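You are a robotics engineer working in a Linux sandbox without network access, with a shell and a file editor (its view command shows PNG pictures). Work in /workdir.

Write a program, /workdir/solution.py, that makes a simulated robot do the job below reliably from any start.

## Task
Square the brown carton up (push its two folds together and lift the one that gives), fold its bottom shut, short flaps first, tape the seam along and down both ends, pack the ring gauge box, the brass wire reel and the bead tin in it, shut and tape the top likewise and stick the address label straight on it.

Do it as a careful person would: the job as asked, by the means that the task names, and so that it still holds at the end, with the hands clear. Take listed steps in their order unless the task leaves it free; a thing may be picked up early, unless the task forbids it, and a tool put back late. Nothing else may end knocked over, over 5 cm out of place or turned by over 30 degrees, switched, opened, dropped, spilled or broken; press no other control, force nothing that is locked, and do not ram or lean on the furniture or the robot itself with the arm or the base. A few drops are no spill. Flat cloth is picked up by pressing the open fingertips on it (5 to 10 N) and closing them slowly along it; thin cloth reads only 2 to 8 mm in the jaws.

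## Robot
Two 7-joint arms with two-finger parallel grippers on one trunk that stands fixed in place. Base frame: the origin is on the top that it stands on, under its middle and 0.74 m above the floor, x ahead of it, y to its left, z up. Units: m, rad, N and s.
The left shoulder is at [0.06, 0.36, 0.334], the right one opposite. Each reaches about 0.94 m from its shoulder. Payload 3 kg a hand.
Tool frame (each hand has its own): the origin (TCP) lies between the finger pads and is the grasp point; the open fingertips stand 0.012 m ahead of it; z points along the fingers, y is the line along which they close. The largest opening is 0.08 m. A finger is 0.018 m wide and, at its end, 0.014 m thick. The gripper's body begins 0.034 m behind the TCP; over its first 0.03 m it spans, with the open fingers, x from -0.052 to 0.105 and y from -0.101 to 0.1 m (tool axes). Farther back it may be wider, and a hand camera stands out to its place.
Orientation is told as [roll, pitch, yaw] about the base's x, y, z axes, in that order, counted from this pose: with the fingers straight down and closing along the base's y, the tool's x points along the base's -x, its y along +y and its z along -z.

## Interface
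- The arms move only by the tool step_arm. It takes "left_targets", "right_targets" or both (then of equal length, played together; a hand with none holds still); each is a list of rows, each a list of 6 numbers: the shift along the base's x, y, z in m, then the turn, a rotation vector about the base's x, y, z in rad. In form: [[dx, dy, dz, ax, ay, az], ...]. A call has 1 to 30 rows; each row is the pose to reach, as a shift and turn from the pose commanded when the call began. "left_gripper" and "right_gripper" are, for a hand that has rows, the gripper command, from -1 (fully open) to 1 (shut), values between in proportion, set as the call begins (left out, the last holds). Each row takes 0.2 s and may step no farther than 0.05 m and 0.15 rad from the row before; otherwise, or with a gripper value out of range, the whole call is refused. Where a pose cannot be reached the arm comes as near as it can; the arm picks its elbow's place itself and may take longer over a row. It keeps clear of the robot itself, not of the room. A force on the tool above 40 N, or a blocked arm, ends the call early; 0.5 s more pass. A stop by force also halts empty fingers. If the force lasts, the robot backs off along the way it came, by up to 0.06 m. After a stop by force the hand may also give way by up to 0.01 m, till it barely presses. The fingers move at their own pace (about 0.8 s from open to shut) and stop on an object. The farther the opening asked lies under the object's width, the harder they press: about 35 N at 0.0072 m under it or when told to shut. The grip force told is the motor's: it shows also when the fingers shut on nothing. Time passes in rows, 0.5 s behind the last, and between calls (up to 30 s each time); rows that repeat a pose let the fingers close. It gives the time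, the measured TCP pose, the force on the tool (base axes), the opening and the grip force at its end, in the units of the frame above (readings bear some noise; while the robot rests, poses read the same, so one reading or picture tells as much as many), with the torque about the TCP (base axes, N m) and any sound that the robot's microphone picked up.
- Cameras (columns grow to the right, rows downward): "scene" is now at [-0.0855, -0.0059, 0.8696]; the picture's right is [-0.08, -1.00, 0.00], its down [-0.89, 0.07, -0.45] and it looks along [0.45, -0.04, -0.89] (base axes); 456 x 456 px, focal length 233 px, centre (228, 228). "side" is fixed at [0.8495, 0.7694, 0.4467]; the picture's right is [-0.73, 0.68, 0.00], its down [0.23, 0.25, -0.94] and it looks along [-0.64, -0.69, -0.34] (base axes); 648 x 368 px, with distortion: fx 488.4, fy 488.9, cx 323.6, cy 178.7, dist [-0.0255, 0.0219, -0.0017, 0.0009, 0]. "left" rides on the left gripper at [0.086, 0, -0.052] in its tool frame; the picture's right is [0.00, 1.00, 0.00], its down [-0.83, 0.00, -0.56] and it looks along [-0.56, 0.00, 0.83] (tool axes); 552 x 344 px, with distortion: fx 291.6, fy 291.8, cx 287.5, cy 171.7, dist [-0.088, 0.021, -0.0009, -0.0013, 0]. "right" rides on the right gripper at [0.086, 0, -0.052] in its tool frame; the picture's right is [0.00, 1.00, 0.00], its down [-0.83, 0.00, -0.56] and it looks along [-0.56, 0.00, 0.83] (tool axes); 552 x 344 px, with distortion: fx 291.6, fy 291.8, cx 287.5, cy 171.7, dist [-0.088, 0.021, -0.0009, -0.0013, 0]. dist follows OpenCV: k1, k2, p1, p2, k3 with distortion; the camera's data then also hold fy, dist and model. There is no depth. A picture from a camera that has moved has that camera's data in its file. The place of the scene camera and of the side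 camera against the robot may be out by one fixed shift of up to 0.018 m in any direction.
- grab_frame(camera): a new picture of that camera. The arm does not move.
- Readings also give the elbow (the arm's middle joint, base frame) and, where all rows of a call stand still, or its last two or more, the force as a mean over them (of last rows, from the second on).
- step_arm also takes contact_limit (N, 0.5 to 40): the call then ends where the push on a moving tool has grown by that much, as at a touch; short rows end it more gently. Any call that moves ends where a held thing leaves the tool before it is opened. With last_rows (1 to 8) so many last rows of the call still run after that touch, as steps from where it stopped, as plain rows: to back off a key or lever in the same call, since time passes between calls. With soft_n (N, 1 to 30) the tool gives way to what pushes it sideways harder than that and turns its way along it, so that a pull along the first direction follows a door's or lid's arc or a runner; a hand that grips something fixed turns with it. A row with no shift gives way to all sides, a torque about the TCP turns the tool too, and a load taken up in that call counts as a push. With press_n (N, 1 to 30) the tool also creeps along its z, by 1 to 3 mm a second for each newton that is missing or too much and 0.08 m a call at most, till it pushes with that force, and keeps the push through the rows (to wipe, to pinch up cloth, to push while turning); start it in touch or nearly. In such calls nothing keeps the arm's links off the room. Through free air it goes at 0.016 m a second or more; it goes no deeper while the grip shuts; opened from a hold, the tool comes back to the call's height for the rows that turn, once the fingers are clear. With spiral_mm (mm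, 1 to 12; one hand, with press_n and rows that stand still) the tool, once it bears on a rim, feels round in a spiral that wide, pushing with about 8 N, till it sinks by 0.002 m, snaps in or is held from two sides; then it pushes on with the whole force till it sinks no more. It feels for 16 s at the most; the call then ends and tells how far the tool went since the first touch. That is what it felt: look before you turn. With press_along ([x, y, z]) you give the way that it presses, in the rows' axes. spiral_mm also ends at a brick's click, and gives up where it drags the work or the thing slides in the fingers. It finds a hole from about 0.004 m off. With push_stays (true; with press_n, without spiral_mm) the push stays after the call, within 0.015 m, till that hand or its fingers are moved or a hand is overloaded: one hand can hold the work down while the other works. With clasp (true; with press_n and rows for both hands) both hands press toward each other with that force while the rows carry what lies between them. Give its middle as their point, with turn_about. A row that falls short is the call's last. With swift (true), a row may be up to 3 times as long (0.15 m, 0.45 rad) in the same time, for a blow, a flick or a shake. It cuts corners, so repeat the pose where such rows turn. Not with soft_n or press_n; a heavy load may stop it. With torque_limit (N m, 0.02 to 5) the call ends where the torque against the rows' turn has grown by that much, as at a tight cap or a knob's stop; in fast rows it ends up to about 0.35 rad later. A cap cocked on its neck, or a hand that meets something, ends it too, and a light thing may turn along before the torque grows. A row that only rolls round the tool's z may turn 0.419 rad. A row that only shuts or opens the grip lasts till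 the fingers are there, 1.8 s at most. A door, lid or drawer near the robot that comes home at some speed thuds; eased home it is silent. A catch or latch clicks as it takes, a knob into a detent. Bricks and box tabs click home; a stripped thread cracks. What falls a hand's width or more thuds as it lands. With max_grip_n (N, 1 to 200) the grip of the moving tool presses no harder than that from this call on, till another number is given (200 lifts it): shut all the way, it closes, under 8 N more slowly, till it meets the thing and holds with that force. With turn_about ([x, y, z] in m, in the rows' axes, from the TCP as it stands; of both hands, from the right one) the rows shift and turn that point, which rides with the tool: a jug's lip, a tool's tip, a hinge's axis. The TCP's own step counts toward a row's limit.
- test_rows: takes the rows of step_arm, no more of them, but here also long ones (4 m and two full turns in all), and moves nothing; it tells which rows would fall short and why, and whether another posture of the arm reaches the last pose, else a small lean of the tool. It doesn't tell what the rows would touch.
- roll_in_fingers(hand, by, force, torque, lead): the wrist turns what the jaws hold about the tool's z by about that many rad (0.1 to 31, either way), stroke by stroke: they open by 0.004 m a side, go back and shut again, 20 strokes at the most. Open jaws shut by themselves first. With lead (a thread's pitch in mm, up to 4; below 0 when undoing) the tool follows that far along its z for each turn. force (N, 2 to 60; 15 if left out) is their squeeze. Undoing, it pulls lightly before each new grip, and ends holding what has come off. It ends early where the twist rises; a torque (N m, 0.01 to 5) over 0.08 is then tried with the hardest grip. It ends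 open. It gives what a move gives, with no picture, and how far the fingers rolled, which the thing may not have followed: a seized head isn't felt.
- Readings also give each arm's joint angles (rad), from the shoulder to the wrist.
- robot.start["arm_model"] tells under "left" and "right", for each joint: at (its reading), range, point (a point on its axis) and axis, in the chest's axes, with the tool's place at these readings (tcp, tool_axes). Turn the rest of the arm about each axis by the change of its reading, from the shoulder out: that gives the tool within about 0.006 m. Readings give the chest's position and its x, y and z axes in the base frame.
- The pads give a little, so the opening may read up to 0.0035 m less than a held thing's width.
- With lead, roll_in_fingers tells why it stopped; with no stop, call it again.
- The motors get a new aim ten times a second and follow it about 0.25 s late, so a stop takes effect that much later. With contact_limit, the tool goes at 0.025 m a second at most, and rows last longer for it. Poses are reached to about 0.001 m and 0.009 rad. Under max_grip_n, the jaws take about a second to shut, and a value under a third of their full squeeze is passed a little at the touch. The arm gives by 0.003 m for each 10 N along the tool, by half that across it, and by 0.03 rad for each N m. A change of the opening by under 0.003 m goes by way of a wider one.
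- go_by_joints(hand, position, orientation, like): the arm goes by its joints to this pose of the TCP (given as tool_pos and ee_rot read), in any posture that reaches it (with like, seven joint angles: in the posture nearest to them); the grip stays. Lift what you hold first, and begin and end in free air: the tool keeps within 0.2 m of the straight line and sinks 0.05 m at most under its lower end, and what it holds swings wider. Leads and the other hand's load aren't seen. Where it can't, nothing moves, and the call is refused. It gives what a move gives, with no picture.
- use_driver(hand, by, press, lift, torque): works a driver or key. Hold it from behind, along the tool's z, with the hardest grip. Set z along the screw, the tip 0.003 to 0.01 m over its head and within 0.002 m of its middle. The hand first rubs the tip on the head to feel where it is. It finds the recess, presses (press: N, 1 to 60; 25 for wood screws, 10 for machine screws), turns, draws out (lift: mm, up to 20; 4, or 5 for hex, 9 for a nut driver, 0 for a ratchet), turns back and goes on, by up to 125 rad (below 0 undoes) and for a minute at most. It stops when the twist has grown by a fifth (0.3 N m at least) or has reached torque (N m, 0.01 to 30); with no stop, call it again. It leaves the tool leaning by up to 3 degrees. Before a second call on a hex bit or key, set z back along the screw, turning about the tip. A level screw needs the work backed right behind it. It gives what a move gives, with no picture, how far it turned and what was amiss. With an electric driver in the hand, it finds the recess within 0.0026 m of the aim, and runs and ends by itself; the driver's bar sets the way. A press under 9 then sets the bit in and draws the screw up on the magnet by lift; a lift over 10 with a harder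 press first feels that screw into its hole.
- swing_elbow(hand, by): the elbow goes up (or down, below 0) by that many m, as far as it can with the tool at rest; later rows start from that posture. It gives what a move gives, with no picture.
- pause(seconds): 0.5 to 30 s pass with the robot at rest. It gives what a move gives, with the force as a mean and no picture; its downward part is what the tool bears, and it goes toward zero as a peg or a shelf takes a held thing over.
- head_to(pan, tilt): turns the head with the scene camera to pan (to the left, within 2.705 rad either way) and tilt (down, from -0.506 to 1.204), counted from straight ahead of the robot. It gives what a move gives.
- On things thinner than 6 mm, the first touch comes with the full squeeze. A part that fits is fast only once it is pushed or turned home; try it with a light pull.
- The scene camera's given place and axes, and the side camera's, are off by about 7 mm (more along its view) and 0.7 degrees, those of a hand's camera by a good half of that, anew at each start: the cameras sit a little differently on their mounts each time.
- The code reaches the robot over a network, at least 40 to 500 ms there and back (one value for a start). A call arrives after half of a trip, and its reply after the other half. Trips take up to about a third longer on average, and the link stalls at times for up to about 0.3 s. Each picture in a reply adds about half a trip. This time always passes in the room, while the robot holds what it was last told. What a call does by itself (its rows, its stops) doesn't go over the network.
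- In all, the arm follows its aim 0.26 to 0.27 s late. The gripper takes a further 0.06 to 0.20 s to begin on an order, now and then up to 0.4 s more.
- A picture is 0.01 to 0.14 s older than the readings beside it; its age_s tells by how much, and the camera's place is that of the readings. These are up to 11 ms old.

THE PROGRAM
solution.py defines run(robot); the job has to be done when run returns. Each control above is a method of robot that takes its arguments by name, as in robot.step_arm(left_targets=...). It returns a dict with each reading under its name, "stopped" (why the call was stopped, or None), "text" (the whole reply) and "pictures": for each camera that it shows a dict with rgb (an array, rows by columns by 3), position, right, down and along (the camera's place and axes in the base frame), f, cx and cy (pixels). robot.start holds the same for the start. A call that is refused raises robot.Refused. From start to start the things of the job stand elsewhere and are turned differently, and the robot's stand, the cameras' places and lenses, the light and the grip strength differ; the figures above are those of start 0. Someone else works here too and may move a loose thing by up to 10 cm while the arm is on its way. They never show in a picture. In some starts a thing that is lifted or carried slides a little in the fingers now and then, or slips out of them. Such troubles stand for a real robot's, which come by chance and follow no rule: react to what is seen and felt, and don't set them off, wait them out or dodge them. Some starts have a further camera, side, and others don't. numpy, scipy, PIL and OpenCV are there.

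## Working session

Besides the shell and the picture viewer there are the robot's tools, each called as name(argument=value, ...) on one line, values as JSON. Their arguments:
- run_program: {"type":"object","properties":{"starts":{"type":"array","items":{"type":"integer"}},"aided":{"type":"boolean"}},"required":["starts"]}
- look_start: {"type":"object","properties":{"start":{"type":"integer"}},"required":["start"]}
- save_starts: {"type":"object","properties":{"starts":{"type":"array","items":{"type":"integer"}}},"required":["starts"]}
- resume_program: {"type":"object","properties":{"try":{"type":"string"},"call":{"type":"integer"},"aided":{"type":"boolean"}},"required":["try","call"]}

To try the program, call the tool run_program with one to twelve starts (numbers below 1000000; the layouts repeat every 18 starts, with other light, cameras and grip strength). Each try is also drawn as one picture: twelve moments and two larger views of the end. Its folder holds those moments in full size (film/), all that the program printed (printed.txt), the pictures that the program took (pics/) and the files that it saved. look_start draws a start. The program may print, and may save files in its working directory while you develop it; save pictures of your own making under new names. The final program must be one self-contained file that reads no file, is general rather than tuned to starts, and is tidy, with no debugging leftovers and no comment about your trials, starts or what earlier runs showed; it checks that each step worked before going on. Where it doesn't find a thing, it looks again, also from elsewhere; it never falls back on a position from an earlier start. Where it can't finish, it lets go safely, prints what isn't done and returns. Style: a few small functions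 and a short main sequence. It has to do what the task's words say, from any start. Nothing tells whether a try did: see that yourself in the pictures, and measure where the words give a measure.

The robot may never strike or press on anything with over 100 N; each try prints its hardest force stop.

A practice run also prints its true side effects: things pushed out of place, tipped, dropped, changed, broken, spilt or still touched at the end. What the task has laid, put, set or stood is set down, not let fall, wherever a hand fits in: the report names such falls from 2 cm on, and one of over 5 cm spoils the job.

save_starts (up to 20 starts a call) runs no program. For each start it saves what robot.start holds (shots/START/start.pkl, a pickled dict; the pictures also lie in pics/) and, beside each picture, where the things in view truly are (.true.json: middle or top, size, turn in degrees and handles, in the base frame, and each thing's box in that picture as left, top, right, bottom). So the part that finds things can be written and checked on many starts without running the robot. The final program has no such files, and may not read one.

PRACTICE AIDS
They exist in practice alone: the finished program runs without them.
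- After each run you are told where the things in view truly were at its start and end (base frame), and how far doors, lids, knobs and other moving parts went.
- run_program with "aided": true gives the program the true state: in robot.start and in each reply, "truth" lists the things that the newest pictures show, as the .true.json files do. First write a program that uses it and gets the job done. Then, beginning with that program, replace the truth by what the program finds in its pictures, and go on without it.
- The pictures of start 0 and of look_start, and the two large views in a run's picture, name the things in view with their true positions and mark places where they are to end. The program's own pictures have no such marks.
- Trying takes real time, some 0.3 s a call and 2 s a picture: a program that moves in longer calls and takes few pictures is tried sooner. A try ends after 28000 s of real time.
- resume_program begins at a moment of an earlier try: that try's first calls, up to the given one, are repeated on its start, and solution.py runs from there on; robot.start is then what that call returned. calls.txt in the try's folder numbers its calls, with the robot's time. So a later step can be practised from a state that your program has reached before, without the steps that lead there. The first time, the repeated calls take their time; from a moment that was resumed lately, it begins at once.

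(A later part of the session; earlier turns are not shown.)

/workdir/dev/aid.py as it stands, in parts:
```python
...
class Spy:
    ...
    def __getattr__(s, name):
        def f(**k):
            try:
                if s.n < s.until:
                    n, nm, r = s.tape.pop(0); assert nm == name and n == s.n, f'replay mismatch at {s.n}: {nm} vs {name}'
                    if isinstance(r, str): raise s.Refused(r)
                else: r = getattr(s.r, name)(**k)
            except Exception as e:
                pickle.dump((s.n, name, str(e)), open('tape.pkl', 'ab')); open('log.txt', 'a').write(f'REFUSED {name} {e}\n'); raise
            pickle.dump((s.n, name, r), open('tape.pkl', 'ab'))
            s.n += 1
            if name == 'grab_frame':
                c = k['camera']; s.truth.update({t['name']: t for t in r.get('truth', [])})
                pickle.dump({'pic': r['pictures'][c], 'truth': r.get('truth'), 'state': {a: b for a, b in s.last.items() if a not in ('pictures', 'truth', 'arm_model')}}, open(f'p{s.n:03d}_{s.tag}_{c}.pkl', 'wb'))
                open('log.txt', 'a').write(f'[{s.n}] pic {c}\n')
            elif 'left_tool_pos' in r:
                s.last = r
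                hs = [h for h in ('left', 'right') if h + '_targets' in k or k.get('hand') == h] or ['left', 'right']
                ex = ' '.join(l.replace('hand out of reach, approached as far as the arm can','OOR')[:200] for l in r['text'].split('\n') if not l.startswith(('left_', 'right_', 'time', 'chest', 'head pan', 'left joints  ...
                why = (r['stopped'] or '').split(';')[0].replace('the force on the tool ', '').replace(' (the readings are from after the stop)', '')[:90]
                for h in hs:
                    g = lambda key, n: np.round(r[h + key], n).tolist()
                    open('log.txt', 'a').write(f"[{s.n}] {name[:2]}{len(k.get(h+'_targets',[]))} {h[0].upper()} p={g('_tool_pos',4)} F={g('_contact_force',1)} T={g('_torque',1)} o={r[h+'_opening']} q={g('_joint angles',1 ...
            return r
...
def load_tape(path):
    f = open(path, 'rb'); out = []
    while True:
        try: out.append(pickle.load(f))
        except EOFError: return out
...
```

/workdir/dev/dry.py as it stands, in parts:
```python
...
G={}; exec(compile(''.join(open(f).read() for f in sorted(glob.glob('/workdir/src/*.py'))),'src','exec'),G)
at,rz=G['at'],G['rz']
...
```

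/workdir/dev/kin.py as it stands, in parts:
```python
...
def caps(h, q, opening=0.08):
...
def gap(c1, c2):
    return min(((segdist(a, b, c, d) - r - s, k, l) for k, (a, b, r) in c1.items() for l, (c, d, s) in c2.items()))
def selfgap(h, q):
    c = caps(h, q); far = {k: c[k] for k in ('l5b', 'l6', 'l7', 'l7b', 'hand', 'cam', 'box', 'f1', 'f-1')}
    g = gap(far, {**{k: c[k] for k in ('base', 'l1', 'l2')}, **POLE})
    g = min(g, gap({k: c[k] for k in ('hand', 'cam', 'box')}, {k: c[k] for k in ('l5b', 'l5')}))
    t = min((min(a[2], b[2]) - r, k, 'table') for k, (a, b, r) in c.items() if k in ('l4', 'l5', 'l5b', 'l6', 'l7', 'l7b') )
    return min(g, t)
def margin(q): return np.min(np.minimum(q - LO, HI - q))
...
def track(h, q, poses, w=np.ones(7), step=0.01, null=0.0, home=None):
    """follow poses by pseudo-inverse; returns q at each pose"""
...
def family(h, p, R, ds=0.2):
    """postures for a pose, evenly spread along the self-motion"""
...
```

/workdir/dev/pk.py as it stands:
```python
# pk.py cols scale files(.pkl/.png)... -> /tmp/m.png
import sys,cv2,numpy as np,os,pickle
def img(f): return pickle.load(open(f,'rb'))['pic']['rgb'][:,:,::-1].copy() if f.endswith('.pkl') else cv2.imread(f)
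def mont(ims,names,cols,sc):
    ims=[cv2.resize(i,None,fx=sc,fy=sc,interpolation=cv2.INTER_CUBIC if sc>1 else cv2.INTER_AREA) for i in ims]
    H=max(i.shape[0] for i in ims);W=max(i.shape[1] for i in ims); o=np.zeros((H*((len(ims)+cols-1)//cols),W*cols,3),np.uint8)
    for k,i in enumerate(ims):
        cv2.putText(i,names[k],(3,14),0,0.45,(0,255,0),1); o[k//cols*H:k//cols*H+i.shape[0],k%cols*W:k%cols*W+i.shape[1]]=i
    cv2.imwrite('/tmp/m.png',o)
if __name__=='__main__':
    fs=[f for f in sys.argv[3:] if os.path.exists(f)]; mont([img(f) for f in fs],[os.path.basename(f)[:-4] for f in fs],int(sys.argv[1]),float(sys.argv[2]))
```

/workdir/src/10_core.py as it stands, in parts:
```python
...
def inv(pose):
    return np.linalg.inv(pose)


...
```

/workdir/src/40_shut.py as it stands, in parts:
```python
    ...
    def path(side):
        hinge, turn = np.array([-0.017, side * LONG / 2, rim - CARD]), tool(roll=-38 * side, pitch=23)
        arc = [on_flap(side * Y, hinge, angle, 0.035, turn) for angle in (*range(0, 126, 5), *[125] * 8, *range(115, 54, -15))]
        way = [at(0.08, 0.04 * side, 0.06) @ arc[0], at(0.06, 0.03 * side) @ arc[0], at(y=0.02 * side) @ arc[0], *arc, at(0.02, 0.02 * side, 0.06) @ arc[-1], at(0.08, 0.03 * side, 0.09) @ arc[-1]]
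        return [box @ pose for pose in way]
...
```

```bash
cd /workdir; python dev/pk.py 4 0.7 runs/034_start7/p161* runs/034_start7/p170* runs/034_start7/p196* runs/034_start7/p212* runs/034_start7/p218* runs/034_start7/p219* runs/034_start7/p270* runs/034_start7/p281*; sed -n '/^\[146\]/,/^\[172\]/p;/^\[222\]/,$p' runs/034_start7/log.txt | grep -v "^   \|pic" | cut -c1-160 | sed 's/T=\[[^]]*\] //'
```

```text
[147] st11 L p=[0.4796 0.3604 0.3305] F=[-0.5 -0.5 0.2] o=0.0795 q=[0.1 -0.4 -0.1 2.5 -0.0 1.0 0.0]  
[148] st6 R p=[0.3544 -0.169 0.296] F=[-0.1 0.6 0.1] o=0.0799 q=[0.2 -0.1 0.2 2.3 0.3 1.7 0.3]  
[150] st12 R p=[0.3021 -0.2626 0.0973] F=[0.4 0.3 -0.1] o=0.0799 q=[0.2 -0.0 0.2 2.8 -0.1 0.9 -0.1]  
[152] st1 R p=[0.286 -0.273 0.0627] F=[-0.2 -0.4 -0.2] o=0.0611 q=[0.2 0.1 0.2 2.9 -0.1 0.7 -0.0]  
[153] st11 R p=[0.269 -0.2846 0.028] F=[-0.5 -0.4 0.1] o=0.0611 q=[0.2 0.2 0.2 2.9 -0.2 0.6 0.0]  
[154] st5 R p=[0.2691 -0.2846 0.0281] F=[0.8 -0.2 0.5] o=0.0448 q=[0.2 0.2 0.2 2.9 -0.2 0.6 0.0]  
[155] st7 R p=[0.2853 -0.2754 0.2331] F=[0.1 -0.5 -1.4] o=0.0448 q=[0.2 -0.5 0.2 2.8 0.0 1.4 -0.2]  
[156] st27 R p=[0.3506 0.1299 0.1619] F=[-0.6 0.4 -0.1] o=0.0448 q=[0.7 0.3 0.4 2.2 -0.8 0.7 -1.2]  
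[157] st19 R p=[0.3502 0.1295 0.0662] F=[0.2 -0.2 -1.3] o=0.0448 q=[0.8 0.5 0.3 2.1 -1.0 0.6 -1.0]  
[158] st7 R p=[0.3521 0.1422 0.0582] F=[-0.8 0.7 0.3] o=0.0448 q=[0.8 0.5 0.2 2.1 -1.4 0.4 -0.6]  
[159] st6 R p=[0.3523 0.142 0.0544] F=[-0.5 1.0 -1.8] o=0.0448 q=[0.8 0.6 0.2 2.1 -1.4 0.4 -0.6] stopped in row 4 (right hand): changed by as 
[160] st5 R p=[0.3521 0.142 0.0555] F=[-0.8 0.5 1.2] o=0.0586 q=[0.9 0.6 0.2 2.1 -1.5 0.4 -0.5]  
[162] st9 R p=[0.3491 0.1291 0.0621] F=[0.0 -0.1 0.6] o=0.0586 q=[0.8 0.5 0.3 2.1 -1.0 0.6 -1.0]  
[163] st5 R p=[0.3491 0.1293 0.0622] F=[-0.2 -0.2 0.0] o=0.0002 q=[0.8 0.5 0.3 2.1 -1.0 0.6 -1.0]  
[164] st10 R p=[0.3455 0.1094 0.0643] F=[-0.5 0.2 -0.2] o=0.0002 q=[0.8 0.6 0.4 1.9 -0.8 1.1 -1.3]  
[165] st22 R p=[0.3484 0.1326 0.046] F=[-0.8 0.7 0.5] o=0.0002 q=[0.8 0.6 0.3 2.1 -1.1 0.6 -1.0]  the right forearm leant on something up to 3
[166] st1 R p=[0.3491 0.1326 0.0458] F=[0.6 -0.3 -0.4] o=0.0203 q=[0.8 0.6 0.3 2.1 -1.1 0.6 -1.0]  the right forearm leant on something up to 3
[167] st1 R p=[0.3491 0.1324 0.0459] F=[0.4 0.2 -0.1] o=0.0402 q=[0.8 0.6 0.3 2.1 -1.1 0.6 -1.0]  the right forearm leant on something up to 
[168] st1 R p=[0.3498 0.1317 0.0462] F=[0.0 -0.3 0.5] o=0.0599 q=[0.8 0.6 0.3 2.1 -1.1 0.6 -1.0]  the right forearm leant on something up to 33 
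[169] st1 R p=[0.3506 0.1315 0.0461] F=[0.0 0.7 -0.3] o=0.0797 q=[0.8 0.6 0.3 2.1 -1.1 0.6 -1.0]  the right forearm leant on something up to 30
[171] st10 R p=[0.3504 0.1257 0.2271] F=[0.2 0.4 -0.8] o=0.0797 q=[0.7 0.2 0.5 2.2 -0.7 0.8 -1.4]  the right forearm leant on something up to 2
[172] st30 R p=[0.3545 -0.1505 0.293] F=[0.9 0.7 0.1] o=0.0797 q=[0.3 -0.1 0.2 2.3 0.3 1.6 0.2]  hardest press of base trunk or arm so far: 33 N
[222] st30 L p=[0.2901 0.2031 0.1257] F=[1.6 3.9 4.5] o=0.0 q=[0.2 -0.1 0.1 2.9 0.8 1.0 -0.7]  hardest press of base trunk or arm so far: 34 N
[222] st30 R p=[0.2736 0.0665 0.1263] F=[-1.7 -4.1 4.4] o=0.0 q=[0.6 0.2 0.4 2.5 1.5 0.6 -0.4]  hardest press of base trunk or arm so far: 34 
[223] st24 L p=[0.374 0.2386 0.2285] F=[1.4 -0.6 -0.1] o=0.0 q=[0.1 -0.2 -0.0 2.6 0.6 1.3 -0.5]  hardest press of base trunk or arm so far: 34 
[223] st24 R p=[0.3463 0.0114 0.2285] F=[-0.2 -0.1 -0.5] o=0.0 q=[0.4 -0.1 0.3 2.5 1.1 0.9 -0.1]  hardest press of base trunk or arm so far: 3
[224] st30 L p=[0.5102 0.1967 0.2134] F=[-0.6 -0.7 0.5] o=0.0502 q=[0.1 0.6 0.2 1.6 0.2 2.0 -2.4]  hardest press of base trunk or arm so far: 3
[224] st30 R p=[0.2837 0.1128 0.2208] F=[-0.1 -0.5 -1.2] o=0.0797 q=[0.5 0.0 0.6 2.4 0.0 0.6 1.2]  hardest press of base trunk or arm so far: 34
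[225] st6 L p=[0.5189 0.1579 0.1857] F=[1.3 0.7 0.2] o=0.0502 q=[0.1 0.9 0.3 1.3 0.1 2.2 -2.8]  hardest press of base trunk or arm so far: 34 N
[225] st6 R p=[0.2687 0.1359 0.2133] F=[-0.1 0.0 -0.7] o=0.0797 q=[0.6 0.1 0.6 2.3 -0.3 0.8 1.5]  hardest press of base trunk or arm so far: 34
[226] go0 L p=[0.5191 0.1586 0.1854] F=[0.4 0.4 -0.7] o=0.0502 q=[-0.2 1.0 0.7 1.3 -0.1 2.2 -2.6]  hardest press of base trunk or arm so far: 3
[227] st13 L p=[0.4582 0.1581 0.1057] F=[0.1 -0.1 0.3] o=0.0502 q=[-0.2 1.0 0.7 1.6 -0.1 1.9 -2.6]  hardest press of base trunk or arm so far:
[227] st13 R p=[0.2682 0.1367 0.1142] F=[-0.5 0.3 2.5] o=0.0794 q=[0.7 0.4 0.5 2.3 -0.5 0.6 1.7]  hardest press of base trunk or arm so far: 34
[228] st30 L p=[0.3614 0.17 0.164] F=[2.5 0.8 -0.3] o=0.0502 q=[-0.5 0.1 1.0 2.5 0.2 1.2 -2.9]  hardest press of base trunk or arm so far: 34 N
[229] st2 L p=[0.3536 0.1719 0.159] F=[0.8 -1.6 1.8] o=0.0508 q=[-0.5 0.0 1.0 2.5 0.2 1.1 -2.9]  hardest press of base trunk or arm so far: 34
[230] st6 R p=[0.2583 0.0664 0.2043] F=[0.0 0.3 0.9] o=0.0798 q=[0.6 -0.1 0.6 2.5 -0.1 0.7 1.4]  hardest press of base trunk or arm so far: 34 N
[231] st17 R p=[0.1686 0.065 0.2153] F=[-0.3 -0.1 -0.8] o=0.0157 q=[1.5 -0.2 -0.0 2.8 0.9 -0.0 -0.8]  hardest press of base trunk or arm so f
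[232] go0 R p=[0.1689 0.0643 0.2152] F=[-0.1 0.1 0.6] o=0.0157 q=[0.6 -0.3 0.9 2.7 1.4 0.2 -1.2]  hardest press of base trunk or arm so far: 3
[233] st11 L p=[0.3346 0.1738 0.1267] F=[-0.1 0.0 5.1] o=0.0503 q=[-0.5 0.1 1.0 2.6 0.1 1.0 -2.9]  hardest press of base trunk or arm so far: 
[234] st8 L p=[0.3343 0.1738 0.1193] F=[-5.4 6.8 20.1] o=0.0503 q=[-0.5 0.1 1.0 2.6 0.1 1.0 -2.8]  hardest press of base trunk or arm so far: 
[235] st30 R p=[0.254 0.0681 0.1376] F=[-3.6 -2.6 3.4] o=0.0155 q=[0.6 0.2 0.7 2.5 2.0 -0.0 -2.2]  hardest press of base trunk or arm so far:
[236] st6 R p=[0.2917 0.0651 0.1266] F=[-3.1 0.2 3.2] o=0.016 q=[1.0 0.2 0.2 2.5 1.8 0.1 -2.0]  hardest press of base trunk or arm so far: 34 N
[237] st8 R p=[0.2934 0.0648 0.119] F=[0.0 -2.5 19.4] o=0.0159 q=[1.4 0.2 -0.2 2.5 1.8 0.2 -2.1]  hardest press of base trunk or arm so far: 
[238] st3 L p=[0.3648 0.2036 0.1993] F=[0.1 0.3 0.1] o=0.0503 q=[-0.5 -0.1 0.9 2.5 0.2 1.3 -3.0]  hardest press of base trunk or arm so far: 
[239] st15 L p=[0.5005 0.3997 0.3597] F=[-0.1 -0.8 0.0] o=0.0801 q=[-0.9 -0.2 0.8 2.1 0.1 1.5 -1.7]  hardest press of base trunk or arm so far:
[240] st15 L p=[0.4797 0.3606 0.3299] F=[-0.5 -0.2 -0.1] o=0.0801 q=[-1.1 -0.7 0.9 2.4 0.6 1.2 -0.5]  hardest press of base trunk or arm so far
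[241] go0 L p=[0.4804 0.3592 0.3302] F=[0.6 0.4 0.1] o=0.0801 q=[-0.1 -0.4 0.1 2.5 0.0 1.0 -0.0]  hardest press of base trunk or arm so far: 34 
[242] st8 L p=[0.3107 0.5995 0.2721] F=[0.0 0.2 0.5] o=0.0801 q=[-0.3 -0.1 -0.3 2.3 -0.3 1.6 -0.6]  hardest press of base trunk or arm so far: 
[244] st8 L p=[0.2874 0.5695 0.0662] F=[-0.3 -0.1 0.2] o=0.0801 q=[-0.3 0.1 -0.3 2.7 -0.3 0.7 -0.3]  hardest press of base trunk or arm so far:
[245] st3 L p=[0.2693 0.5695 0.0284] F=[0.6 0.0 -0.6] o=0.0801 q=[-0.4 0.3 -0.3 2.8 -0.3 0.5 -0.3]  hardest press of base trunk or arm so far:
[246] st5 L p=[0.2693 0.5693 0.0286] F=[0.6 0.5 0.5] o=0.0218 q=[-0.4 0.3 -0.3 2.8 -0.3 0.5 -0.3]  hardest press of base trunk or arm so far: 34
[247] st29 L p=[0.5035 0.4577 0.3604] F=[-0.4 -1.4 -3.5] o=0.0218 q=[-0.1 -0.0 -0.1 2.0 -0.1 1.6 -2.7]  hardest press of base trunk or arm so f
[248] st4 L p=[0.4992 0.4497 0.3585] F=[-0.5 0.4 -4.1] o=0.0218 q=[-0.1 -0.1 -0.1 2.0 -0.1 1.6 -3.1]  hardest press of base trunk or arm so far
[249] st8 L p=[0.3286 0.3565 0.3306] F=[0.0 0.4 -4.6] o=0.0218 q=[0.0 -0.1 0.0 2.3 -0.1 2.1 -3.2]  hardest press of base trunk or arm so far: 
REFUSED go_by_joints it found no way there; nothing moved
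[250] go0 L p=[0.3289 0.3566 0.3312] F=[1.0 0.1 -3.9] o=0.0218 q=[-0.2 -0.1 0.3 2.3 -0.1 2.1 -3.2]  hardest press of base trunk or arm so far:
[251] go0 L p=[0.3289 0.3566 0.3312] F=[-0.3 0.0 -3.8] o=0.0218 q=[-0.5 -0.1 0.6 2.3 -0.0 2.1 -3.2]  hardest press of base trunk or arm so far:
REFUSED go_by_joints it found no way there; nothing moved
REFUSED go_by_joints it found no way there; nothing moved
[252] st1 L p=[0.3286 0.3557 0.3305] F=[0.7 -0.4 -4.6] o=0.0218 q=[-0.5 -0.1 0.6 2.3 -0.0 2.1 -3.2]  hardest press of base trunk or arm so far:
[253] st5 L p=[0.3283 0.3584 0.2283] F=[-0.8 -0.1 -4.2] o=0.0218 q=[-0.6 0.1 0.6 2.3 -0.0 1.8 -3.4]  hardest press of base trunk or arm so far
[254] st14 L p=[0.3279 0.3494 0.2298] F=[0.4 1.2 -4.5] o=0.0218 q=[-0.6 0.1 0.6 2.4 0.0 1.8 -3.4] stopped in row 7 (left hand): changed by as mu
[255] st17 L p=[0.3278 0.345 0.2845] F=[0.0 5.8 -3.2] o=0.0222 q=[-0.6 0.0 0.6 2.3 0.0 2.0 -3.5]  heard: snap rip rip hardest press of base tr
[256] st10 L p=[0.3258 0.3319 0.2974] F=[0.1 -0.2 -4.0] o=0.0221 q=[-0.6 -0.0 0.6 2.3 0.1 2.0 -3.5]  heard: rip hardest press of base trunk or
[257] st18 L p=[0.3169 0.2586 0.3011] F=[-0.1 0.8 8.1] o=0.0219 q=[-0.5 -0.0 0.7 2.3 0.2 2.0 -3.3]  heard: rip rip hardest press of base trunk
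[258] st27 R p=[0.2415 0.1381 0.1248] F=[0.4 0.0 -0.1] o=0.08 q=[2.3 0.5 -0.9 2.3 -0.3 0.5 1.8]  hardest press of base trunk or arm so far: 34 N
[259] st10 R p=[0.2415 0.1382 0.1194] F=[-1.0 -5.1 19.8] o=0.0796 q=[2.2 0.5 -0.9 2.3 -0.3 0.5 1.8]  hardest press of base trunk or arm so far:
[260] st30 L p=[0.3017 0.129 0.323] F=[-0.3 0.7 3.7] o=0.0222 q=[-0.3 0.1 0.8 2.1 0.3 2.0 -2.6]  heard: rip rip rip hardest press of base trunk
[261] st16 L p=[0.2915 0.0581 0.3191] F=[0.3 0.2 2.0] o=0.0222 q=[-0.1 0.3 0.9 2.0 0.3 2.0 -2.2]  heard: rip hardest press of base trunk or arm
[262] st30 L p=[0.2779 -0.0633 0.2885] F=[-0.3 0.3 -1.3] o=0.0222 q=[0.2 0.7 0.8 1.6 0.3 2.0 -1.6]  heard: rip rip rip hardest press of base t
[263] st15 L p=[0.27 -0.121 0.2582] F=[0.5 -0.3 -0.3] o=0.0222 q=[0.5 0.9 0.7 1.3 0.3 2.1 -1.3]  heard: rip hardest press of base trunk or arm 
[264] st9 L p=[0.2697 -0.1317 0.2412] F=[-0.3 -0.2 -3.5] o=0.0222 q=[0.5 1.0 0.7 1.3 0.3 2.1 -1.4]  hardest press of base trunk or arm so far:
[265] st19 L p=[0.2686 -0.1269 0.1774] F=[-0.5 -6.3 -2.5] o=0.0222 q=[0.5 1.0 0.7 1.3 0.2 2.0 -1.4]  heard: rip rip snap rip hardest press of b
[266] st24 L p=[0.2772 -0.0674 0.2328] F=[-1.1 -4.0 0.4] o=0.0223 q=[0.2 0.7 0.8 1.7 0.2 1.8 -1.9]  hardest press of base trunk or arm so far: 
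[267] st3 L p=[0.2755 -0.0864 0.229] F=[-0.6 0.0 -3.4] o=0.0219 q=[0.2 0.8 0.8 1.7 0.2 1.8 -1.9]  hardest press of base trunk or arm so far: 3
[268] st18 L p=[0.4274 0.3562 0.3516] F=[0.2 -0.4 -4.5] o=0.0219 q=[-0.8 0.3 0.9 1.9 -0.1 2.2 -3.0]  heard: snap hardest press of base trunk 
[271] st8 R p=[0.2553 -0.0647 0.2244] F=[-0.2 0.8 -0.1] o=0.0797 q=[2.0 -0.8 -1.0 2.8 -0.8 1.0 1.7]  hardest press of base trunk or arm so far
[272] st27 L p=[0.5189 0.5011 0.3583] F=[-1.3 0.7 -3.5] o=0.0219 q=[-0.9 0.0 0.7 1.9 -0.1 1.6 -0.7]  hardest press of base trunk or arm so far
[273] st13 L p=[0.2694 0.5686 0.0376] F=[-0.4 0.3 -3.6] o=0.0219 q=[-1.3 0.2 0.5 2.7 -0.6 0.6 -0.0]  hardest press of base trunk or arm so far:
[274] st8 L p=[0.2707 0.5685 0.0292] F=[-0.5 -0.4 -3.2] o=0.0219 q=[-1.3 0.3 0.5 2.7 -0.6 0.7 0.0] stopped in row 8 (left hand): changed by as 
[275] st5 L p=[0.2708 0.5685 0.0292] F=[0.0 0.5 -0.3] o=0.0799 q=[-1.3 0.3 0.5 2.7 -0.6 0.7 0.0]  hardest press of base trunk or arm so far: 3
[276] st7 L p=[0.3496 0.5658 0.2297] F=[-0.8 0.9 -0.1] o=0.0799 q=[-1.2 -0.3 0.7 2.5 -0.0 1.2 -0.4]  hardest press of base trunk or arm so far: 
[277] st10 L p=[0.48 0.3614 0.329] F=[-0.7 -0.3 -0.1] o=0.0799 q=[-0.9 -0.5 0.8 2.5 0.4 1.1 -0.3]  hardest press of base trunk or arm so far: 3
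[277] st10 R p=[0.4786 -0.3603 0.3306] F=[1.1 0.4 -0.2] o=0.0797 q=[1.4 -1.2 -1.1 2.4 -1.0 1.6 0.8]  hardest press of base trunk or arm so fa
[278] go0 L p=[0.4802 0.3597 0.3304] F=[-0.3 0.1 -0.1] o=0.0799 q=[-0.1 -0.4 0.1 2.5 0.0 1.0 -0.0]  hardest press of base trunk or arm so far: 
[279] go0 R p=[0.4798 -0.3601 0.3301] F=[0.3 -0.5 -0.1] o=0.0797 q=[-0.1 -0.4 0.0 2.5 0.0 1.0 -0.0]  hardest press of base trunk or arm so far: 
```

View /tmp/m.png

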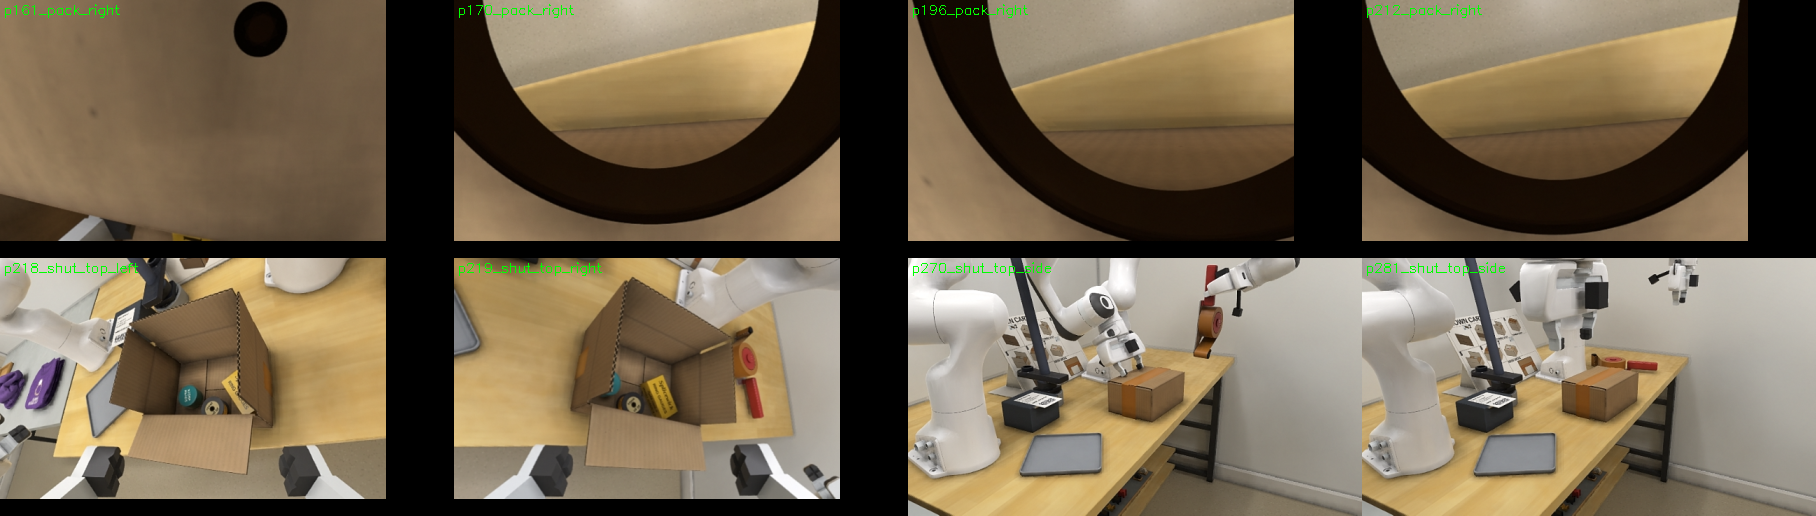

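```bash
cd /workdir
sed -i "s/if not l.startswith(('left_', 'right_', 'time',/if not l.startswith(('hardest press', 'left_', 'right_', 'time',/" dev/aid.py
cat > /tmp/a.py <<'E'
import sys; sys.path.insert(0,'/workdir/dev')
from dry import *
for sx in (0.31,0.233):
    box=at(sx,0.135)@rz(-12); pt=lambda *p:(box@np.r_[p,1])[:3]
    E={'back':(pt(-.077,-.105,.178),pt(-.077,.105,.178),.002),'right':(pt(-.075,-.107,.174),pt(.075,-.107,.174),.002),'left':(pt(-.075,.107,.174),pt(.075,.107,.174),.002)}
    I=G['inside']; S=[I(box,0,.19),I(box,0,.025),I(box,16),I(box,0,.02),I(box,-24),I(box,0),I(box,0,.1),I(box,0,.025),I(box,-16),I(box,0,.02),I(box,24),I(box,0),I(box,0,.19)]
    S=[(P[:3,3],P[:3,:3]) for P in S]
    for q0 in sorted(family('right',*S[0],ds=0.35),key=lambda q:q[2]):
        if abs(q0[2])>2 or abs(q0[0])>2.3: continue
        Q=track('right',q0,S,step=0.02); gs=[gap({k:v for k,v in caps('right',q).items() if k in('l5','l5b','l6')},E) for q in Q]
        print(sx,np.round(q0,1),'m=%.2f'%min(margin(q) for q in Q),'self %.3f %s %s'%min(selfgap('right',q) for q in Q),[round(g[0]*1000) for g in (gs[2],gs[4],gs[5],gs[8],gs[10])],min(gs)[1:],np.round(Q[-1],1))
E
python /tmp/a.py
```

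```text
0.31 [ 2.1  0.3 -1.1  2.2 -0.2  0.7 -1.6] m=0.34 self 0.084 hand l5b [-29, 12, -9, 8, -29] ('l6', 'right') [ 2.2  0.3 -1.1  2.2 -0.2  0.7 -1.7]
0.31 [ 1.9  0.2 -0.8  2.2 -0.4  0.7 -1.6] m=0.34 self 0.086 hand l5b [-22, 16, 0, 14, -23] ('l6', 'right') [ 1.9  0.2 -0.8  2.2 -0.3  0.7 -1.6]
0.31 [ 1.7  0.2 -0.6  2.2 -0.4  0.7 -1.5] m=0.33 self 0.089 hand l5b [-15, 22, 6, 21, -18] ('l6', 'right') [ 1.6  0.2 -0.5  2.2 -0.5  0.7 -1.5]
0.31 [ 1.5  0.2 -0.4  2.2 -0.5  0.8 -1.5] m=0.33 self 0.091 cam l5b [-7, 27, 11, 27, -11] ('l6', 'right') [ 1.3  0.2 -0.2  2.2 -0.5  0.8 -1.4]
0.31 [ 1.2  0.2 -0.1  2.2 -0.5  0.8 -1.4] m=0.23 self 0.091 cam l5b [3, 32, 16, 33, 15] ('l6', 'right') [ 1.5  0.2 -0.4  2.2 -0.5  0.8 -1.5]
0.31 [ 1.   0.2  0.1  2.2 -0.6  0.8 -1.4] m=0.65 self 0.092 cam l5b [10, 36, 19, 37, 23] ('l6', 'right') [ 1.1  0.2  0.1  2.2 -0.6  0.8 -1.4]
0.31 [ 0.7  0.2  0.4  2.2 -0.6  0.8 -1.4] m=0.81 self 0.092 cam l5b [12, 40, 22, 42, 17] ('l6', 'right') [ 0.8  0.2  0.3  2.2 -0.6  0.8 -1.4]
0.31 [ 0.5  0.2  0.6  2.2 -0.7  0.8 -1.3] m=0.86 self 0.092 cam l5b [13, 44, 25, 46, 14] ('l6', 'right') [ 0.6  0.2  0.6  2.2 -0.7  0.8 -1.3]
0.31 [ 0.3  0.2  0.9  2.2 -0.8  0.9 -1.3] m=0.87 self 0.091 cam l5b [13, 46, 27, 49, 11] ('l6', 'right') [ 0.3  0.2  0.8  2.2 -0.7  0.9 -1.3]
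0.31 [ 0.1  0.3  1.1  2.2 -0.9  1.  -1.2] m=0.88 self 0.091 cam l5b [12, 49, 28, 51, 8] ('l6', 'right') [ 0.1  0.3  1.   2.2 -0.8  0.9 -1.2]
0.31 [-0.1  0.5  1.3  2.1 -1.   1.1 -1.1] m=0.84 self 0.091 cam l5b [11, 51, 29, 53, 6] ('l6', 'right') [-0.   0.4  1.2  2.1 -1.   1.  -1.2]
0.31 [-0.1  0.7  1.4  2.1 -1.2  1.2 -1.1] m=0.75 self 0.091 cam l5b [10, 53, 29, 55, 3] ('l6', 'right') [-0.1  0.6  1.4  2.1 -1.1  1.2 -1.1]
0.31 [-0.7 -1.5  1.5  2.1  1.3  1.3 -2.6] m=0.05 self 0.006 l5b pole [-40, -7, -21, -8, -35] ('l6', 'back') [-0.7 -1.5  1.5  2.1  1.2  1.3 -2.5]
0.31 [-0.2  0.9  1.5  2.1 -1.3  1.4 -1. ] m=0.62 self 0.091 cam l5b [7, 54, 29, 56, -1] ('l6', 'right') [-0.2  0.9  1.5  2.1 -1.3  1.4 -1. ]
0.31 [-0.7 -1.3  1.5  2.1  1.1  1.1 -2.5] m=0.25 self -0.001 l5b pole [-39, -6, -21, -8, -31] ('l6', 'back') [-0.6 -1.2  1.6  2.1  1.   1.1 -2.5]
0.31 [-0.6 -1.1  1.6  2.1  0.9  1.  -2.4] m=0.43 self 0.017 l5b pole [-39, -5, -21, -7, -25] ('l6', 'back') [-0.7 -1.   1.6  2.2  0.8  0.9 -2.3]
0.31 [-0.2  1.1  1.6  2.1 -1.5  1.6 -1. ] m=0.42 self 0.091 cam l5b [4, 55, 28, 57, -5] ('l6', 'right') [-0.2  1.1  1.6  2.1 -1.5  1.6 -1. ]
0.31 [-0.7 -0.9  1.7  2.2  0.7  0.8 -2.3] m=-0.96 self 0.056 l6 plate [-40, -3, -21, -6, -10] ('l6', 'back') [-2.  -0.6  3.2  1.4  2.6 -1.1 -4.6]
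0.31 [-0.1  1.4  1.7  2.1 -1.6  1.8 -1. ] m=0.19 self 0.091 cam l5b [1, 55, 26, 56, -8] ('l6', 'right') [-0.1  1.3  1.7  2.1 -1.6  1.8 -1. ]
0.31 [-0.7 -0.7  1.7  2.2  0.4  0.7 -2.1] m=0.02 self 0.077 hand l5b [-42, -1, -21, -4, -40] ('l6', 'back') [-0.7 -0.8  1.7  2.2  0.5  0.8 -2.2]
0.31 [-0.1  1.6  1.8  2.1 -1.8  2.  -1. ] m=-0.04 self 0.091 cam l5b [-3, 54, 23, 53, -11] ('l6', 'right') [-0.1  1.6  1.8  2.1 -1.8  2.  -1. ]
0.31 [-0.7 -0.5  1.8  2.2  0.2  0.7 -1.9] m=0.13 self 0.078 hand l5b [-42, 3, -20, -1, -43] ('l6', 'right') [-0.7 -0.6  1.8  2.2  0.3  0.7 -2. ]
0.31 [-0.8 -0.4  1.9  2.2 -0.   0.7 -1.8] m=0.21 self 0.081 hand l5b [-37, 7, -16, 4, -38] ('l6', 'right') [-0.8 -0.4  1.9  2.2  0.   0.7 -1.8]
0.233 [ 2.2  0.1 -1.   2.3 -0.4  0.8 -1.4] m=0.35 self 0.069 l6 plate [-18, 21, 4, 19, -20] ('l6', 'right') [ 2.2  0.1 -1.   2.3 -0.4  0.8 -1.4]
0.233 [ 2.   0.1 -0.7  2.3 -0.5  0.8 -1.3] m=0.35 self 0.090 l6 plate [-11, 26, 9, 25, -16] ('l6', 'right') [ 1.9  0.1 -0.7  2.3 -0.5  0.8 -1.3]
0.233 [ 1.7  0.1 -0.5  2.3 -0.5  0.8 -1.3] m=0.35 self 0.091 cam l5b [-3, 31, 15, 32, -8] ('l6', 'right') [ 1.6  0.1 -0.3  2.3 -0.5  0.8 -1.3]
0.233 [ 1.5  0.1 -0.2  2.3 -0.5  0.8 -1.3] m=0.30 self 0.091 cam l5b [9, 36, 20, 38, 20] ('l6', 'right') [ 1.4  0.1 -0.2  2.3 -0.5  0.8 -1.3]
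0.233 [ 1.2  0.1  0.   2.3 -0.6  0.8 -1.3] m=0.68 self 0.092 hand l5b [17, 40, 23, 42, 30] ('l6', 'right') [ 1.3  0.1 -0.   2.3 -0.6  0.8 -1.3]
0.233 [ 1.   0.1  0.3  2.3 -0.6  0.8 -1.3] m=0.76 self 0.091 cam l5b [19, 44, 27, 47, 25] ('l6', 'right') [ 1.   0.1  0.2  2.3 -0.6  0.8 -1.3]
0.233 [ 0.7  0.1  0.5  2.3 -0.6  0.9 -1.3] m=0.77 self 0.091 cam l5b [20, 48, 30, 51, 22] ('l6', 'right') [ 0.8  0.1  0.5  2.3 -0.6  0.8 -1.3]
0.233 [ 0.5  0.1  0.8  2.3 -0.6  0.9 -1.2] m=0.77 self 0.091 cam l5b [21, 52, 32, 55, 20] ('l6', 'right') [ 0.5  0.1  0.7  2.3 -0.6  0.9 -1.2]
0.233 [ 0.3  0.1  1.   2.3 -0.7  0.9 -1.2] m=0.78 self 0.091 cam l5b [20, 54, 34, 57, 17] ('l6', 'right') [ 0.3  0.1  0.9  2.3 -0.7  0.9 -1.2]
0.233 [ 0.1  0.2  1.2  2.2 -0.8  1.  -1.1] m=0.79 self 0.091 cam l5b [20, 56, 35, 59, 16] ('l6', 'right') [ 0.1  0.2  1.1  2.3 -0.8  0.9 -1.2]
0.233 [-0.5 -1.7  1.4  2.2  1.3  1.5 -2.5] m=-0.13 self -0.034 l5b pole [-42, -7, -21, -8, -41] ('l6', 'back') [-0.5 -1.7  1.4  2.2  1.3  1.5 -2.5]
0.233 [-0.1  0.4  1.4  2.2 -1.   1.1 -1. ] m=0.79 self 0.091 cam l5b [19, 58, 35, 61, 14] ('l6', 'right') [-0.   0.3  1.3  2.2 -0.9  1.  -1.1]
0.233 [-0.5 -1.5  1.5  2.2  1.2  1.3 -2.4] m=0.13 self -0.028 l5b pole [-42, -6, -21, -7, -39] ('l6', 'back') [-0.5 -1.4  1.5  2.2  1.1  1.3 -2.4]
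0.233 [-0.1  0.6  1.5  2.2 -1.1  1.2 -1. ] m=0.78 self 0.091 cam l5b [18, 60, 36, 62, 11] ('l6', 'right') [-0.1  0.5  1.5  2.2 -1.1  1.2 -1. ]
0.233 [-0.4 -1.2  1.5  2.2  1.   1.1 -2.3] m=0.35 self -0.013 l5b pole [-41, -5, -21, -7, -36] ('l6', 'back') [-0.4 -1.2  1.5  2.2  0.9  1.1 -2.3]
0.233 [-0.1  0.9  1.6  2.2 -1.3  1.4 -0.9] m=0.65 self 0.091 cam l5b [15, 61, 36, 64, 7] ('l6', 'right') [-0.1  0.8  1.6  2.2 -1.2  1.4 -0.9]
0.233 [-0.4 -1.   1.6  2.2  0.8  1.  -2.2] m=0.53 self -0.006 l5b pole [-42, -3, -21, -6, -31] ('l6', 'back') [-0.4 -0.9  1.6  2.3  0.7  0.9 -2.2]
0.233 [-0.4 -0.8  1.6  2.3  0.6  0.8 -2.1] m=0.07 self 0.017 l6 plate [-42, 0, -21, -3, -37] ('l6', 'back') [-0.4 -0.8  1.6  2.3  0.6  0.8 -2.1]
0.233 [-0.1  1.1  1.7  2.2 -1.4  1.6 -0.9] m=0.49 self 0.091 cam l5b [12, 59, 35, 65, 2] ('l6', 'right') [-0.1  1.   1.6  2.2 -1.4  1.6 -0.9]
0.233 [-0.5 -0.6  1.7  2.3  0.3  0.8 -1.9] m=0.21 self 0.028 l6 plate [-42, 4, -19, 1, -43] ('l6', 'right') [-0.4 -0.7  1.7  2.3  0.4  0.8 -2. ]
0.233 [-0.5 -0.5  1.7  2.3  0.1  0.7 -1.8] m=0.30 self 0.035 l6 plate [-34, 9, -14, 6, -35] ('l6', 'right') [-0.5 -0.5  1.7  2.3  0.1  0.7 -1.8]
0.233 [-0.1  1.3  1.7  2.2 -1.6  1.8 -0.8] m=0.26 self 0.091 cam l5b [8, 58, 34, 65, -3] ('l6', 'right') [-0.1  1.3  1.7  2.2 -1.6  1.8 -0.8]
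0.233 [-0.6 -0.3  1.8  2.3 -0.1  0.7 -1.6] m=0.35 self 0.046 l6 plate [-27, 14, -7, 11, -28] ('l6', 'right') [-0.6 -0.3  1.8  2.3 -0.1  0.7 -1.6]
0.233 [-0.   1.5  1.8  2.2 -1.7  2.  -0.9] m=0.04 self 0.090 cam l5b [4, 59, 31, 64, -7] ('l6', 'right') [-0.   1.5  1.8  2.2 -1.7  2.  -0.9]
0.233 [-0.7 -0.2  1.9  2.3 -0.3  0.8 -1.5] m=0.35 self 0.056 l6 plate [-23, 17, 0, 14, -23] ('l6', 'right') [-0.7 -0.2  1.9  2.3 -0.3  0.8 -1.5]
```

```bash
cd /workdir; cat > /tmp/a.py <<'E'
import sys; sys.path.insert(0,'/workdir/dev')
from dry import *
import aid
np.set_printoptions(precision=3,suppress=True)
T=aid.load_tape('runs/034_start7/tape.pkl'); box=at(0.306,0.134)@rz(-10); B=np.linalg.inv(box)
for n,nm,r in T:
    if not isinstance(r,str) and 'leant' in r['text']: print(n+1,[l for l in r['text'].split('\n') if 'leant' in l][0][:200])
    if n+1 in (159,166,186,192,209):
        q=np.array(r['right_joint angles']); c=caps('right',q); print(n+1,q,{k:[(B@np.r_[p,1])[:3] for p in c[k][:2]] for k in ('l5b','l6','l7','cam')})
E
python /tmp/a.py | sed 's/array//g'; sed -n '/^\[182\]/,/^\[213\]/p' runs/034_start7/log.txt | grep -v "^   \|pic" | cut -c1-150 | sed 's/T=\[[^]]*\] //;s/hardest.*//'
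```

```text
159 [ 0.845  0.553  0.166  2.135 -1.426  0.36  -0.562] {'l5b': [([ 0.048, -0.115,  0.466]), ([ 0.07 , -0.028,  0.288])], 'l6': [([ 0.064, -0.035,  0.284]), ([ 0.023, -0.094,  0.25 ])], 'l7': [([-0.054, -0.041,  0.274]), ([-0.007, -0.013,  0.167])], 'cam': [([ 0.037, -0.007,  0.141]), ([ 0.104, -0.009,  0.137])]}
165 the right forearm leant on something, up to 32 N
166 the right forearm leant on something, up to 33 N
166 [ 0.801  0.585  0.279  2.094 -1.065  0.618 -0.972] {'l5b': [([ 0.06 , -0.12 ,  0.456]), ([ 0.067, -0.024,  0.281])], 'l6': [([ 0.06 , -0.029,  0.278]), ([-0.003, -0.072,  0.252])], 'l7': [([-0.054,  0.008,  0.272]), ([-0.006,  0.007,  0.162])], 'cam': [([0.038, 0.005, 0.135]), ([0.105, 0.003, 0.131])]}
167 the right forearm leant on something, up to 33 N
168 the right forearm leant on something, up to 33 N
169 the right forearm leant on something, up to 30 N
171 the right forearm leant on something, up to 29 N
186 [ 0.834  0.625  0.309  1.993 -0.848  0.922 -1.23 ] {'l5b': [([ 0.056, -0.11 ,  0.453]), ([ 0.059, -0.001,  0.285])], 'l6': [([ 0.05 , -0.005,  0.282]), ([-0.02 , -0.037,  0.261])], 'l7': [([-0.051,  0.055,  0.265]), ([-0.005,  0.023,  0.159])], 'cam': [([0.039, 0.015, 0.133]), ([0.106, 0.011, 0.13 ])]}
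191 the right forearm leant on something, up to 11 N
192 [ 0.923  0.562  0.087  2.129 -1.422  0.337 -0.529] {'l5b': [([ 0.04 , -0.109,  0.462]), ([ 0.067, -0.025,  0.283])], 'l6': [([ 0.062, -0.033,  0.278]), ([ 0.022, -0.093,  0.244])], 'l7': [([-0.057, -0.041,  0.267]), ([-0.008, -0.013,  0.161])], 'cam': [([ 0.036, -0.008,  0.135]), ([ 0.103, -0.01 ,  0.131])]}
209 [ 0.848  0.552  0.227  2.115 -1.019  0.595 -1.007] {'l5b': [([ 0.055, -0.125,  0.464]), ([ 0.067, -0.03 ,  0.289])], 'l6': [([ 0.059, -0.035,  0.285]), ([-0.004, -0.076,  0.259])], 'l7': [([-0.053,  0.005,  0.281]), ([-0.006,  0.004,  0.17 ])], 'cam': [([0.038, 0.003, 0.143]), ([0.105, 0.001, 0.139])]}
210 the right forearm leant on something, up to 35 N
211 the right forearm leant on something, up to 5 N
[182] st5 R p=[0.3496 0.1297 0.1617] F=[-1.0 0.1 -0.2] o=0.0456 q=[0.8 0.3 0.4 2.2 -0.8 0.7 -1.2]  
[183] st19 R p=[0.3497 0.1287 0.067] F=[0.1 0.5 -1.0] o=0.0456 q=[0.8 0.5 0.3 2.1 -1.0 0.6 -1.0]  
[184] st7 R p=[0.3467 0.1149 0.0589] F=[0.0 -0.2 -0.2] o=0.0454 q=[0.8 0.6 0.3 2.0 -0.8 0.9 -1.3]  
[185] st7 R p=[0.347 0.116 0.0466] F=[0.5 -0.7 0.4] o=0.0454 q=[0.8 0.6 0.3 2.0 -0.8 0.9 -1.2]  
[186] st5 R p=[0.3474 0.116 0.0468] F=[-0.2 0.5 0.1] o=0.0615 q=[0.8 0.6 0.3 2.0 -0.8 0.9 -1.2]  
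[188] st10 R p=[0.3491 0.1288 0.0613] F=[-0.1 0.9 -0.4] o=0.0615 q=[0.8 0.5 0.3 2.1 -1.0 0.6 -1.0]  
[189] st5 R p=[0.3493 0.1289 0.0615] F=[-0.5 0.0 0.5] o=0.0 q=[0.8 0.5 0.3 2.1 -1.0 0.6 -1.0]  
[190] st10 R p=[0.3544 0.1497 0.0651] F=[0.0 -0.2 0.2] o=0.0 q=[0.9 0.5 0.1 2.1 -1.7 0.2 -0.2]  
[191] st22 R p=[0.3515 0.1416 0.0481] F=[0.5 -0.9 0.2] o=0.0 q=[0.9 0.6 0.1 2.1 -1.4 0.3 -0.5] stopped in row 16 (right hand): chang
[192] st1 R p=[0.3515 0.1416 0.0482] F=[-0.6 0.2 0.8] o=0.0201 q=[0.9 0.6 0.1 2.1 -1.4 0.3 -0.5]  
[193] st1 R p=[0.3515 0.1416 0.0482] F=[-0.4 -0.4 -0.2] o=0.04 q=[0.9 0.6 0.1 2.1 -1.4 0.3 -0.5]  
[194] st1 R p=[0.3515 0.1416 0.0482] F=[-0.2 0.3 -0.1] o=0.0598 q=[0.9 0.6 0.1 2.1 -1.4 0.3 -0.5]  
[195] st1 R p=[0.3515 0.1416 0.0483] F=[0.7 -0.3 -0.1] o=0.0802 q=[0.9 0.6 0.1 2.1 -1.4 0.3 -0.5]  
[197] st10 R p=[0.3498 0.1288 0.2317] F=[-0.3 0.5 0.9] o=0.0802 q=[0.8 0.2 0.4 2.2 -0.6 0.8 -1.4]  
[198] st30 R p=[0.3546 -0.1512 0.2928] F=[0.2 -0.2 -0.5] o=0.0802 q=[0.3 -0.1 0.1 2.3 0.3 1.6 0.2]  
[199] st2 R p=[0.3544 -0.1698 0.2964] F=[-0.6 -0.4 1.6] o=0.0802 q=[0.3 -0.1 0.1 2.3 0.3 1.7 0.3]  
[201] st18 R p=[0.2864 -0.1563 0.1018] F=[-0.3 -0.2 -0.5] o=0.0802 q=[0.5 -0.0 0.3 2.8 -0.2 0.8 -0.1]  
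[203] st2 R p=[0.277 -0.1714 0.0651] F=[0.1 1.2 -0.3] o=0.0659 q=[0.5 0.1 0.3 2.8 -0.2 0.7 -0.1]  
[204] st10 R p=[0.2699 -0.1839 0.028] F=[-0.2 -0.2 0.2] o=0.0659 q=[0.5 0.2 0.2 2.8 -0.4 0.5 0.0]  
[205] st5 R p=[0.27 -0.1838 0.0281] F=[0.3 -0.1 -0.1] o=0.0486 q=[0.5 0.2 0.2 2.8 -0.4 0.5 0.0]  
[206] st6 R p=[0.278 -0.171 0.2354] F=[-0.6 1.4 -0.6] o=0.0486 q=[0.5 -0.4 0.2 2.7 -0.0 1.2 -0.3]  
[207] st22 R p=[0.3512 0.1296 0.1618] F=[-0.6 1.1 -0.7] o=0.0485 q=[0.8 0.3 0.3 2.2 -0.8 0.7 -1.2]  
[208] st19 R p=[0.3493 0.1296 0.0666] F=[0.1 0.7 0.1] o=0.0485 q=[0.8 0.5 0.2 2.1 -1.0 0.6 -1.0]  
[209] st1 R p=[0.3497 0.1296 0.0534] F=[0.2 0.4 -0.8] o=0.0485 q=[0.8 0.6 0.2 2.1 -1.0 0.6 -1.0]  
[210] st6 R p=[0.3493 0.1289 0.046] F=[0.7 -0.1 -0.9] o=0.0485 q=[0.9 0.6 0.2 2.1 -1.0 0.6 -1.0] stopped in row 6 (right hand): cha
[211] st5 R p=[0.3492 0.129 0.046] F=[0.5 0.2 -0.2] o=0.0644 q=[0.9 0.6 0.2 2.1 -1.0 0.6 -1.0]  the right forearm leant on something u
[213] st3 R p=[0.3502 0.1286 0.0619] F=[-0.2 -0.4 -0.2] o=0.0644 q=[0.8 0.5 0.2 2.1 -1.0 0.6 -1.0]  
```

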